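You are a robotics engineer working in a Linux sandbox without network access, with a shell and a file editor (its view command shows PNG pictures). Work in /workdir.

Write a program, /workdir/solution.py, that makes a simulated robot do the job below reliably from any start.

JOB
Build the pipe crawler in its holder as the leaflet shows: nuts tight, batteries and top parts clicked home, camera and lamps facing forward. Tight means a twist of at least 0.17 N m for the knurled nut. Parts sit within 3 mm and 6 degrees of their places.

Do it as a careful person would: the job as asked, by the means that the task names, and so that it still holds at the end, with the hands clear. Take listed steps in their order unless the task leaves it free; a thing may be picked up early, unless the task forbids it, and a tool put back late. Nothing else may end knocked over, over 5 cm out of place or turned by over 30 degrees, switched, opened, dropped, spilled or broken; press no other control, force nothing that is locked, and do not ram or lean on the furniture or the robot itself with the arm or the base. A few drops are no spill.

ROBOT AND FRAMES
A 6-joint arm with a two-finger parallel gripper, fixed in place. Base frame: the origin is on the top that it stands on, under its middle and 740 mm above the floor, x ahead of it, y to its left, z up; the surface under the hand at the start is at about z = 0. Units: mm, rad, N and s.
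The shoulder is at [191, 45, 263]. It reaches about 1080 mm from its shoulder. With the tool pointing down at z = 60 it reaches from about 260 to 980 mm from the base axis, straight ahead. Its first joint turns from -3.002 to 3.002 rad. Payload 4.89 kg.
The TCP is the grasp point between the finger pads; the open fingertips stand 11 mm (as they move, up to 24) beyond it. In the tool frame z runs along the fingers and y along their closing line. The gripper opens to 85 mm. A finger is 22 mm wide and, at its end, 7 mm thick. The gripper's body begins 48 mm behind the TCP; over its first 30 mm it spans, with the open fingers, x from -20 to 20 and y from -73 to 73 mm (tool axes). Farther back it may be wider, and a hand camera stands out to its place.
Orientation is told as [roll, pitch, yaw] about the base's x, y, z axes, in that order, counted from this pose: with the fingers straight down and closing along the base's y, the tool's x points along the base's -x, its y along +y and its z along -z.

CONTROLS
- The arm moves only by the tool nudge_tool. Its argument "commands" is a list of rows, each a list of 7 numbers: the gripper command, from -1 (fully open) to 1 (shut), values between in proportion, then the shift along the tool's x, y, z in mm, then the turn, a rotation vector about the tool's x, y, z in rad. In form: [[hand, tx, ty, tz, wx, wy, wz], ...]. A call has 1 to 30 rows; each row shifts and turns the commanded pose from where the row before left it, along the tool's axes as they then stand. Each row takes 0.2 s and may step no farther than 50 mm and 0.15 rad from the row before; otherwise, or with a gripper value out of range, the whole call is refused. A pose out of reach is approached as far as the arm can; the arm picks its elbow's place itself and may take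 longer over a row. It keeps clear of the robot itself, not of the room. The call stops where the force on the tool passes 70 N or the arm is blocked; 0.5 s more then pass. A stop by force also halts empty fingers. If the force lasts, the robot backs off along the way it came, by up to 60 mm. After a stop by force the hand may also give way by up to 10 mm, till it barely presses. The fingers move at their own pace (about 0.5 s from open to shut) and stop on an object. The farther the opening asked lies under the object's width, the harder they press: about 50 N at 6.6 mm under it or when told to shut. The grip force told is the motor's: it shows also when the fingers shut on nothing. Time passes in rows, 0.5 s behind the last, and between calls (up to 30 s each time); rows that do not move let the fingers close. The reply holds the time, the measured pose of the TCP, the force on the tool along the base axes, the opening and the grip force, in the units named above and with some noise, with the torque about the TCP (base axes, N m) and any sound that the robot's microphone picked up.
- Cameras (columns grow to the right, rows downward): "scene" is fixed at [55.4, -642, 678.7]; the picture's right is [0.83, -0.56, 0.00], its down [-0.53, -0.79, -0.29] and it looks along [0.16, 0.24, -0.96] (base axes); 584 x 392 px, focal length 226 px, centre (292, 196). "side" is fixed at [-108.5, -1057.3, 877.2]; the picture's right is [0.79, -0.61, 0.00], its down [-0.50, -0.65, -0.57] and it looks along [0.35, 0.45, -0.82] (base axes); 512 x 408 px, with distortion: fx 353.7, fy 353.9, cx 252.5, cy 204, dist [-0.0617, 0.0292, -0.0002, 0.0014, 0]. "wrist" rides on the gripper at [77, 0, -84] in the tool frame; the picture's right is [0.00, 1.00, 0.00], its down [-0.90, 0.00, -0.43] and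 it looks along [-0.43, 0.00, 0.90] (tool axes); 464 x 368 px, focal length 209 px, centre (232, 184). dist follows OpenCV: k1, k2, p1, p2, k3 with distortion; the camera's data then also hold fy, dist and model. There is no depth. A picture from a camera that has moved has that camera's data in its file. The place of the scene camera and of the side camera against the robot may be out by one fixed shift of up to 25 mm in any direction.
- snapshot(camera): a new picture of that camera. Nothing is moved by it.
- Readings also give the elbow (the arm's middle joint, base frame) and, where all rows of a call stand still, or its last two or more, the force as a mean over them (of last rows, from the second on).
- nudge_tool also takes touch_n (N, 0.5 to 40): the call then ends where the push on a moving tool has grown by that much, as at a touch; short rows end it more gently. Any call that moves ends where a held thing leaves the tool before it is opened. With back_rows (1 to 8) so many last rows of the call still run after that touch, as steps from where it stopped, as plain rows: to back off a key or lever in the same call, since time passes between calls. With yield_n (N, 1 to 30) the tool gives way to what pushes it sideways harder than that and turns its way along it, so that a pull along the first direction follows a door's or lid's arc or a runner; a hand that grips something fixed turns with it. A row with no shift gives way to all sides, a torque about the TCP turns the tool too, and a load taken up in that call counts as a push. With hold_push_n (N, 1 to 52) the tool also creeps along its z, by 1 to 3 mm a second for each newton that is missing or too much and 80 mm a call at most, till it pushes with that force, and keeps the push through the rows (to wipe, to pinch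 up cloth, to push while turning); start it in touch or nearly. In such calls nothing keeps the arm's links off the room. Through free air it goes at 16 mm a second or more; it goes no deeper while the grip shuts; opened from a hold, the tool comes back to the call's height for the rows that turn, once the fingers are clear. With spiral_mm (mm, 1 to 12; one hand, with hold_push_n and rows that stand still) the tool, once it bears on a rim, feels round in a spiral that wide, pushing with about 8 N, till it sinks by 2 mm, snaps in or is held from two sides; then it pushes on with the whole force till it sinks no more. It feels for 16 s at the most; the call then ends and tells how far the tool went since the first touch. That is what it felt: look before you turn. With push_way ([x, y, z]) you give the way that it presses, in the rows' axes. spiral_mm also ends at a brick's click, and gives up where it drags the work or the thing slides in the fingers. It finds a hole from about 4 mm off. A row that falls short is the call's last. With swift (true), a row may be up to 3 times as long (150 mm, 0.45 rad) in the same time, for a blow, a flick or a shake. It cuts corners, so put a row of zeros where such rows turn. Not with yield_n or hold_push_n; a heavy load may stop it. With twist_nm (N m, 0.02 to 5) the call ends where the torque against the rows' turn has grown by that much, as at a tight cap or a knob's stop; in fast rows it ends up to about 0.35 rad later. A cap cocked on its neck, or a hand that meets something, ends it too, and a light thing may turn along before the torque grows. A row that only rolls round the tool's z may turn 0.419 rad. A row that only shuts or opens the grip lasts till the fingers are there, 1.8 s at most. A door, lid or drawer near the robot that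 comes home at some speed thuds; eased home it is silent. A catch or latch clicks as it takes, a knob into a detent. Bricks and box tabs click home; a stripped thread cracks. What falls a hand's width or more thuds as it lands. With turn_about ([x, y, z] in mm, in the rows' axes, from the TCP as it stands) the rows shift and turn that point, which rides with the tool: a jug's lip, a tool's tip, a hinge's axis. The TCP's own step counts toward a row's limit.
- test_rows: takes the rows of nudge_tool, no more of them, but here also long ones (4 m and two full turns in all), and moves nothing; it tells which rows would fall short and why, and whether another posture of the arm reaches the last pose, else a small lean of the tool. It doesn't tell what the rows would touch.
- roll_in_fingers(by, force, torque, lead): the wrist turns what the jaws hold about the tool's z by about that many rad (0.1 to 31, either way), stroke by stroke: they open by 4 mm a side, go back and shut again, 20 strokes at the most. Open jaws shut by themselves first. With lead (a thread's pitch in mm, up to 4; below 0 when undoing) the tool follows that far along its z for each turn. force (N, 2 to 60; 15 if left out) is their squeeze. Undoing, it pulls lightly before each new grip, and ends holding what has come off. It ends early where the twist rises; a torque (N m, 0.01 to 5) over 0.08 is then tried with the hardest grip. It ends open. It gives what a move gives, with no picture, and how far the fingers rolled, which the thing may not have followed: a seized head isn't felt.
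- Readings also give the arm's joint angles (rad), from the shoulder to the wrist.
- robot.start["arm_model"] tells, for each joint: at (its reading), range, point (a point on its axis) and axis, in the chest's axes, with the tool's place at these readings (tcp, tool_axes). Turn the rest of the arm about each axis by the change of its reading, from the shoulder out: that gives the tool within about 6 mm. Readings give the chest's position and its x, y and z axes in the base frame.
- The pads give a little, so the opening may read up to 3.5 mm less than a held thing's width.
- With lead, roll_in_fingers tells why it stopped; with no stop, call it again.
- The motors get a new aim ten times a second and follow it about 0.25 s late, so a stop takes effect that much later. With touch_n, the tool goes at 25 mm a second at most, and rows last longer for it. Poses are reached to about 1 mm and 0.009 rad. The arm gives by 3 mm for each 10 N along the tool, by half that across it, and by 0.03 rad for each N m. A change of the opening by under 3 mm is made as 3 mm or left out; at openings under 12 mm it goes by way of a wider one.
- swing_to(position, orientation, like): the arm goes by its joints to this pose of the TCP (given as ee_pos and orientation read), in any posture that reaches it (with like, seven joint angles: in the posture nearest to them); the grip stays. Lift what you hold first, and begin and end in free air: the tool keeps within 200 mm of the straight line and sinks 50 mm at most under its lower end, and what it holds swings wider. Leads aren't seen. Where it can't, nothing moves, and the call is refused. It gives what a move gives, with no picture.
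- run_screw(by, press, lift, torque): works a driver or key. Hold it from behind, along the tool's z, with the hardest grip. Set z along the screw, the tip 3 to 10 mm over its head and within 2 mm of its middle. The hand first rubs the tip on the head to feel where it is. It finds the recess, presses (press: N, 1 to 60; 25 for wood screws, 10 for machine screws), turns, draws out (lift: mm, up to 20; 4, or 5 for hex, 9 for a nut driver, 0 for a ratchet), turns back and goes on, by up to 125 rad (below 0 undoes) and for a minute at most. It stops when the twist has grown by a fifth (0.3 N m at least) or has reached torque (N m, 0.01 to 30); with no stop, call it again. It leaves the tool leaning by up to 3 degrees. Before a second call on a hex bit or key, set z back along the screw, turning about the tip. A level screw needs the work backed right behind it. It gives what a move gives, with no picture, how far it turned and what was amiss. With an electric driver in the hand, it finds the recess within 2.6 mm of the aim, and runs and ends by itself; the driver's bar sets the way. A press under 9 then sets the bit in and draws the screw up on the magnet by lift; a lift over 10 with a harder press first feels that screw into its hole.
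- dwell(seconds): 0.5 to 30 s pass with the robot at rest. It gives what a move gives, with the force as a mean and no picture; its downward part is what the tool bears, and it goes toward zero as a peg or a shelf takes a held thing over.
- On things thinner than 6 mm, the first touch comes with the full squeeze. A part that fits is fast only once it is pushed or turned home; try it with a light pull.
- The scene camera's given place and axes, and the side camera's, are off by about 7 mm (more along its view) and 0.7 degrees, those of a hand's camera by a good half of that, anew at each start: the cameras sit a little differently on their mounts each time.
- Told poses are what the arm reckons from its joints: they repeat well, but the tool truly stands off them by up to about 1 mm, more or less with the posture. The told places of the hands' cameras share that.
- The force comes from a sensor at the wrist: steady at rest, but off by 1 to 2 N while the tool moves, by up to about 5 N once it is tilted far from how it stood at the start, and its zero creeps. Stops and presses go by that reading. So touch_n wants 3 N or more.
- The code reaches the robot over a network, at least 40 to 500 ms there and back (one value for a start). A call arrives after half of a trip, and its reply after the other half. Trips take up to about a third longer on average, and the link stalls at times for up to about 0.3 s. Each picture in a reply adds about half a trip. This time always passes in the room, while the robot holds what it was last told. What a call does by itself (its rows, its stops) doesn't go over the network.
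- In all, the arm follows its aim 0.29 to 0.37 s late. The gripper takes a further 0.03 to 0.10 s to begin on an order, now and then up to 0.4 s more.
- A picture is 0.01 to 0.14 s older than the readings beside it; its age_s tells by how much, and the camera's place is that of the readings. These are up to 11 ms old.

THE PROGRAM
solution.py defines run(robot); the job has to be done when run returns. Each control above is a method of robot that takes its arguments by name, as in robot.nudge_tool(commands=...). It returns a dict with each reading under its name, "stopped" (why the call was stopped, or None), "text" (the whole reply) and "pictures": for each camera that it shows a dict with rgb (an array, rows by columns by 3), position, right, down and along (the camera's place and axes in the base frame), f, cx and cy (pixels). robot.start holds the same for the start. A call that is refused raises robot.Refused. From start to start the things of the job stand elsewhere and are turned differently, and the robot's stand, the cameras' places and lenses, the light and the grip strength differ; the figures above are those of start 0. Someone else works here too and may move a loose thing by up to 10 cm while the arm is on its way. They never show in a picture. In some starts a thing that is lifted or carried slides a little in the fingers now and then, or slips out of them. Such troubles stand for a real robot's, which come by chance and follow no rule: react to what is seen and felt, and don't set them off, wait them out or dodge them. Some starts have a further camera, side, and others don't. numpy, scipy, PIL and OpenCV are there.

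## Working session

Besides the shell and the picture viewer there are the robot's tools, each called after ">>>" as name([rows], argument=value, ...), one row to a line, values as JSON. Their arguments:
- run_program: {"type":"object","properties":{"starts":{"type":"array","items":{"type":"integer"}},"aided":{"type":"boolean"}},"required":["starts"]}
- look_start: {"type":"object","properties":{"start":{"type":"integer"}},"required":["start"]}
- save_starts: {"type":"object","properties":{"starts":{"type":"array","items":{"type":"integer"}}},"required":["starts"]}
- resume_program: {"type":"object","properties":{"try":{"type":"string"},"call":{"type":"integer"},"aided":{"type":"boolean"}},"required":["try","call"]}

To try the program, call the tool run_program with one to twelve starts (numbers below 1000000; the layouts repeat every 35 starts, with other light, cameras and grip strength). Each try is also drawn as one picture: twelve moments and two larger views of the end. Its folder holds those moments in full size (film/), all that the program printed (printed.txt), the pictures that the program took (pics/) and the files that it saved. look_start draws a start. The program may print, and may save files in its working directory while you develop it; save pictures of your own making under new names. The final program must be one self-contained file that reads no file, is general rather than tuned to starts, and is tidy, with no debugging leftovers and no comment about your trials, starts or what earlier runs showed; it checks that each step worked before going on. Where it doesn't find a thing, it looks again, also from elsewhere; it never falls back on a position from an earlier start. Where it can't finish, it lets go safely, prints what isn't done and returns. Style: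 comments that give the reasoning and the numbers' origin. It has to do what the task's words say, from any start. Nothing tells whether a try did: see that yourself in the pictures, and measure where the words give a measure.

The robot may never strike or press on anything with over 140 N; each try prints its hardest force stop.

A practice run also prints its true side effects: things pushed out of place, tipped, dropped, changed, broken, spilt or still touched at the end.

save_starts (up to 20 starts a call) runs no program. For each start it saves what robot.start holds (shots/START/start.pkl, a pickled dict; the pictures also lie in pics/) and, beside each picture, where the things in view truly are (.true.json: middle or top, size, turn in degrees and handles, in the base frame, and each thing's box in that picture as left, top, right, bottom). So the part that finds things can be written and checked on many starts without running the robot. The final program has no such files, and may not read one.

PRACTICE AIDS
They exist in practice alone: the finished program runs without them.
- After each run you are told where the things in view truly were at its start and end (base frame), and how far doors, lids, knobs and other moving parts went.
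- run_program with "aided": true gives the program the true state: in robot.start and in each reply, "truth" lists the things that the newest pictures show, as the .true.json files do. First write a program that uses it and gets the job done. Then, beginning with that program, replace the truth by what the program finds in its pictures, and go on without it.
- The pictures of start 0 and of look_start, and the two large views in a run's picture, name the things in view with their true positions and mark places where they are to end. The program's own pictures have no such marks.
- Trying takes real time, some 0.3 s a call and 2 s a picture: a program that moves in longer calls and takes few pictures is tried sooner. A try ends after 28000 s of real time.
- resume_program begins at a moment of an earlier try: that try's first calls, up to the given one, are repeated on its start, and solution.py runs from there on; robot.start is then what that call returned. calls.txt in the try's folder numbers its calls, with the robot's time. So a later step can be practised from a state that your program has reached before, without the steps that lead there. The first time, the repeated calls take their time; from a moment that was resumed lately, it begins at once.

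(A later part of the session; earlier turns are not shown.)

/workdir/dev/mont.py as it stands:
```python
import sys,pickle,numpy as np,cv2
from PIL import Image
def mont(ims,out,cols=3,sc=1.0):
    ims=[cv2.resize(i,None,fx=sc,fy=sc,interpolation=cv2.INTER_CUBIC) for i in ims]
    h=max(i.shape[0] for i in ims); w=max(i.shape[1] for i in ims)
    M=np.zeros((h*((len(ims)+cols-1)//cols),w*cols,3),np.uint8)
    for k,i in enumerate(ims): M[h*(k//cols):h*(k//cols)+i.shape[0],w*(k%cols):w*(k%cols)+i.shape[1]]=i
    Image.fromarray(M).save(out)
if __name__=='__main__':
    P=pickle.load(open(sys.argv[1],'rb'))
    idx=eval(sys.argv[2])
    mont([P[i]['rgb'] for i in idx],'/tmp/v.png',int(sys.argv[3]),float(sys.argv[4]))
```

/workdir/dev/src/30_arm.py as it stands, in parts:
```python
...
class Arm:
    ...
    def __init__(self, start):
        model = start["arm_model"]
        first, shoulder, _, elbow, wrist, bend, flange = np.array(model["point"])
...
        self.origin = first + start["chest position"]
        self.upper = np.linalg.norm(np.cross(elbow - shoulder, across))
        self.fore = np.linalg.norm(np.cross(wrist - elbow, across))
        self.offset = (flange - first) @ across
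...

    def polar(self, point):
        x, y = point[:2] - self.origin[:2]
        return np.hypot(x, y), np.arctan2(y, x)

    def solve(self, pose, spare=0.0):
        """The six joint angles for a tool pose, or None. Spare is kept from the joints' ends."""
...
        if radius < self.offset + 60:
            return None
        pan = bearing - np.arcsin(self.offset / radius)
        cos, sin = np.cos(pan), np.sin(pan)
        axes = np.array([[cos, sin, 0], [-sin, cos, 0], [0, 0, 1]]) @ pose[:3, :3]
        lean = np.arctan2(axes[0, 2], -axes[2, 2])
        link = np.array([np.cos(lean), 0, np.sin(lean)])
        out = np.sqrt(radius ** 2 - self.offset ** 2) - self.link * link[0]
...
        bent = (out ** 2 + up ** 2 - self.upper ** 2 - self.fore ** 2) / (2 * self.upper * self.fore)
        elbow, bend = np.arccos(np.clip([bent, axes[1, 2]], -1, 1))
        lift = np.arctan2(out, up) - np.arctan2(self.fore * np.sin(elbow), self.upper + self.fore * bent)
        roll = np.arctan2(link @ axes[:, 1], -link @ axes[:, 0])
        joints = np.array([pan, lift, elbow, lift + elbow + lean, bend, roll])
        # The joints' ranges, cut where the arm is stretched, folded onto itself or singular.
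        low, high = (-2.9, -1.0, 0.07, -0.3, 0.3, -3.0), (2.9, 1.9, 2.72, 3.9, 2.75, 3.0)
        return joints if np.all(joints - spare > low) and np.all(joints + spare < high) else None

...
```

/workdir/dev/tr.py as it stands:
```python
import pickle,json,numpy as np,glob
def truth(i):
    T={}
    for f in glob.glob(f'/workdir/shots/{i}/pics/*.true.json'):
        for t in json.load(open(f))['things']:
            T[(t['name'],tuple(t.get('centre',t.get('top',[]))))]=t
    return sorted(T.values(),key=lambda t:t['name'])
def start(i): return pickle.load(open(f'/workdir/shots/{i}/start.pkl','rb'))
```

View /tmp/v.png

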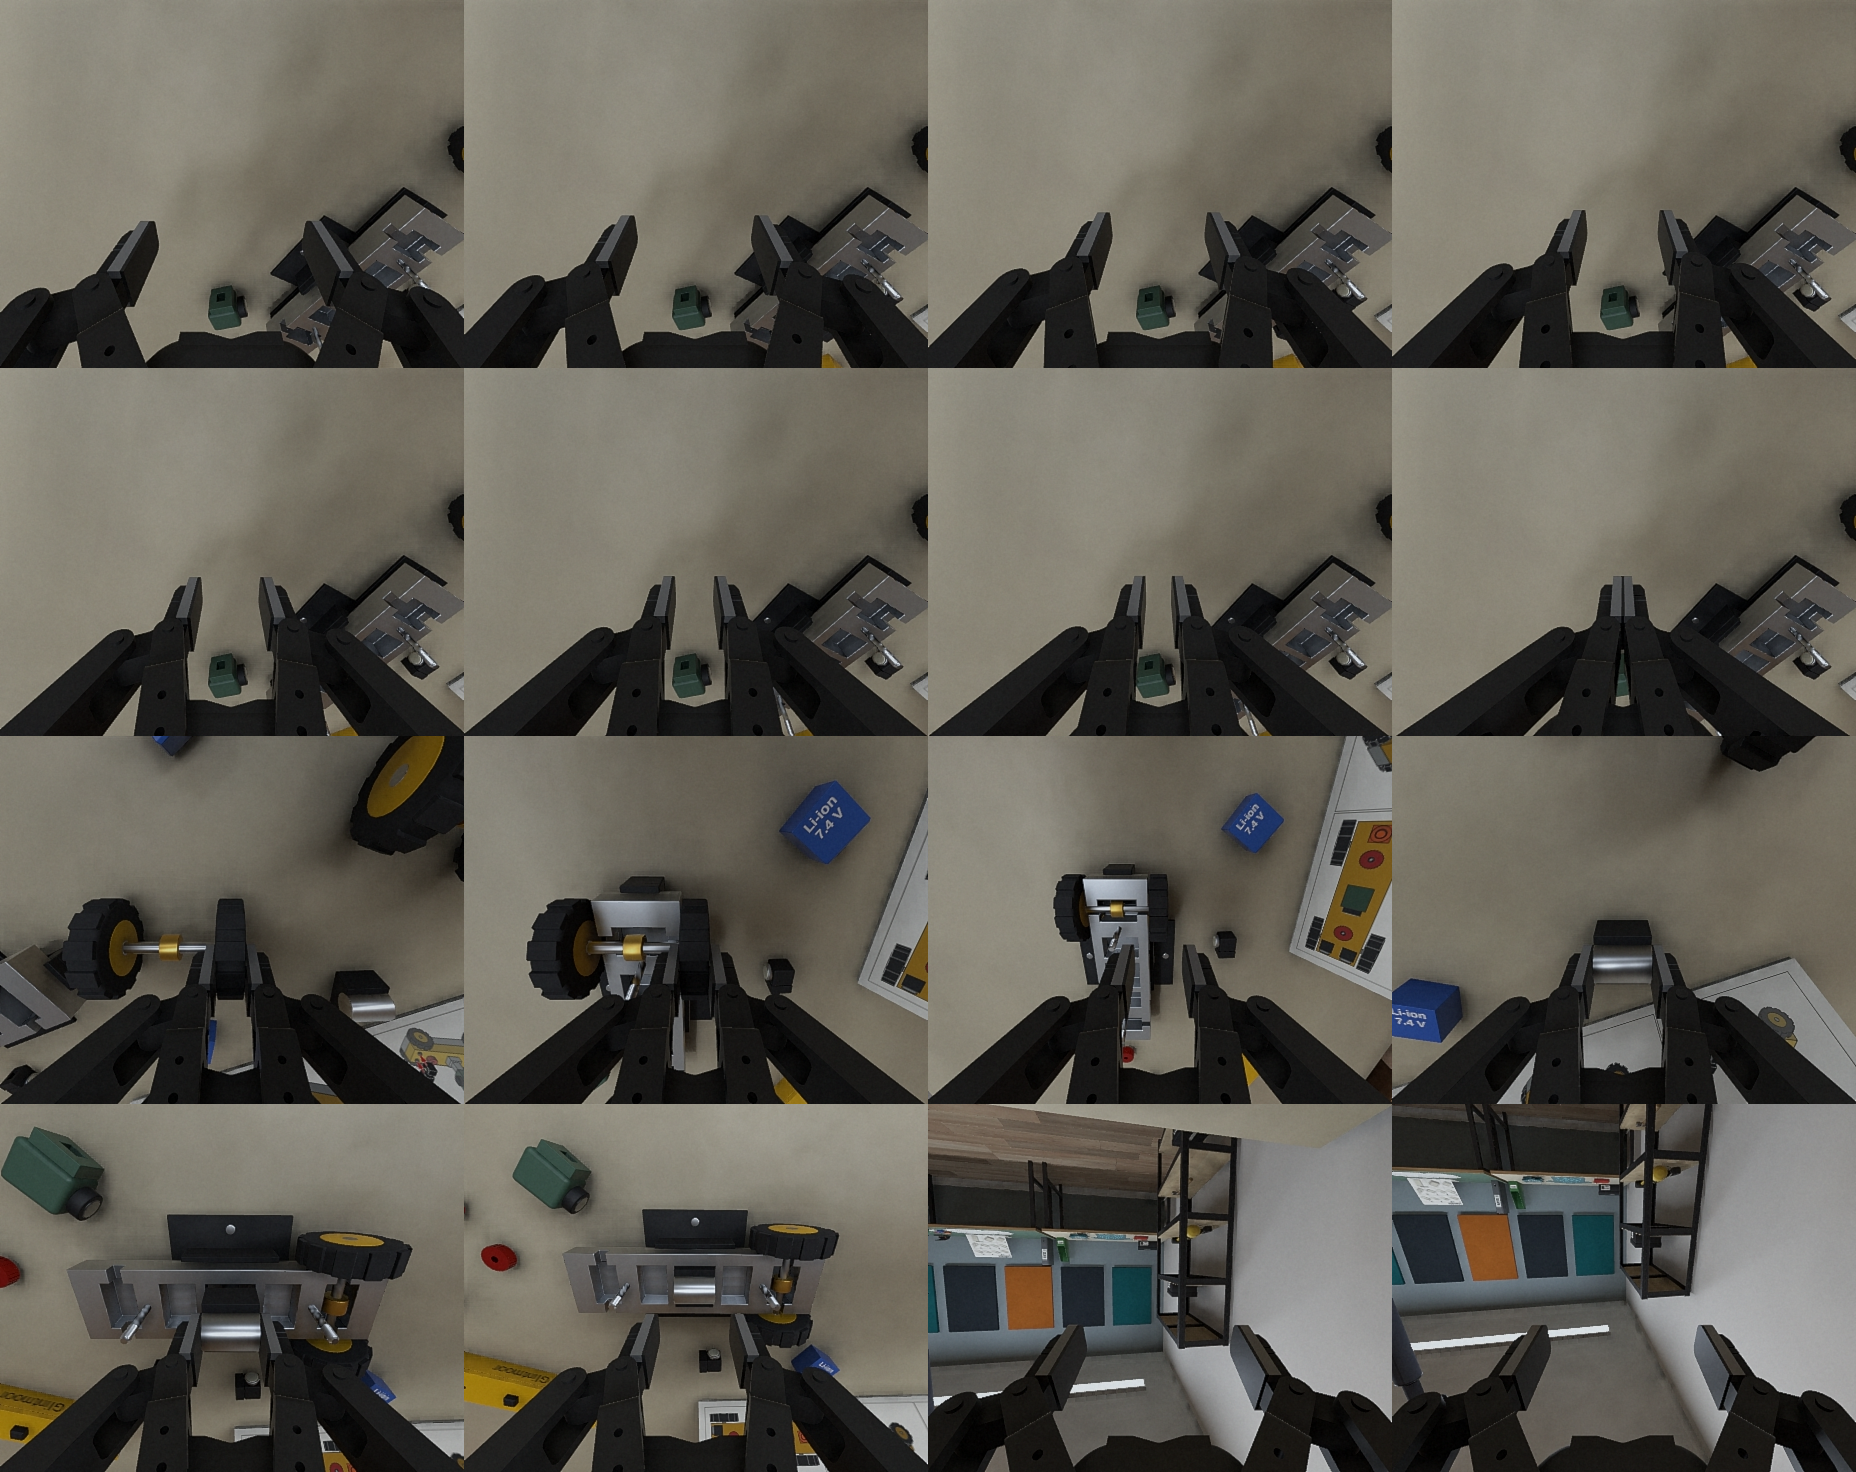

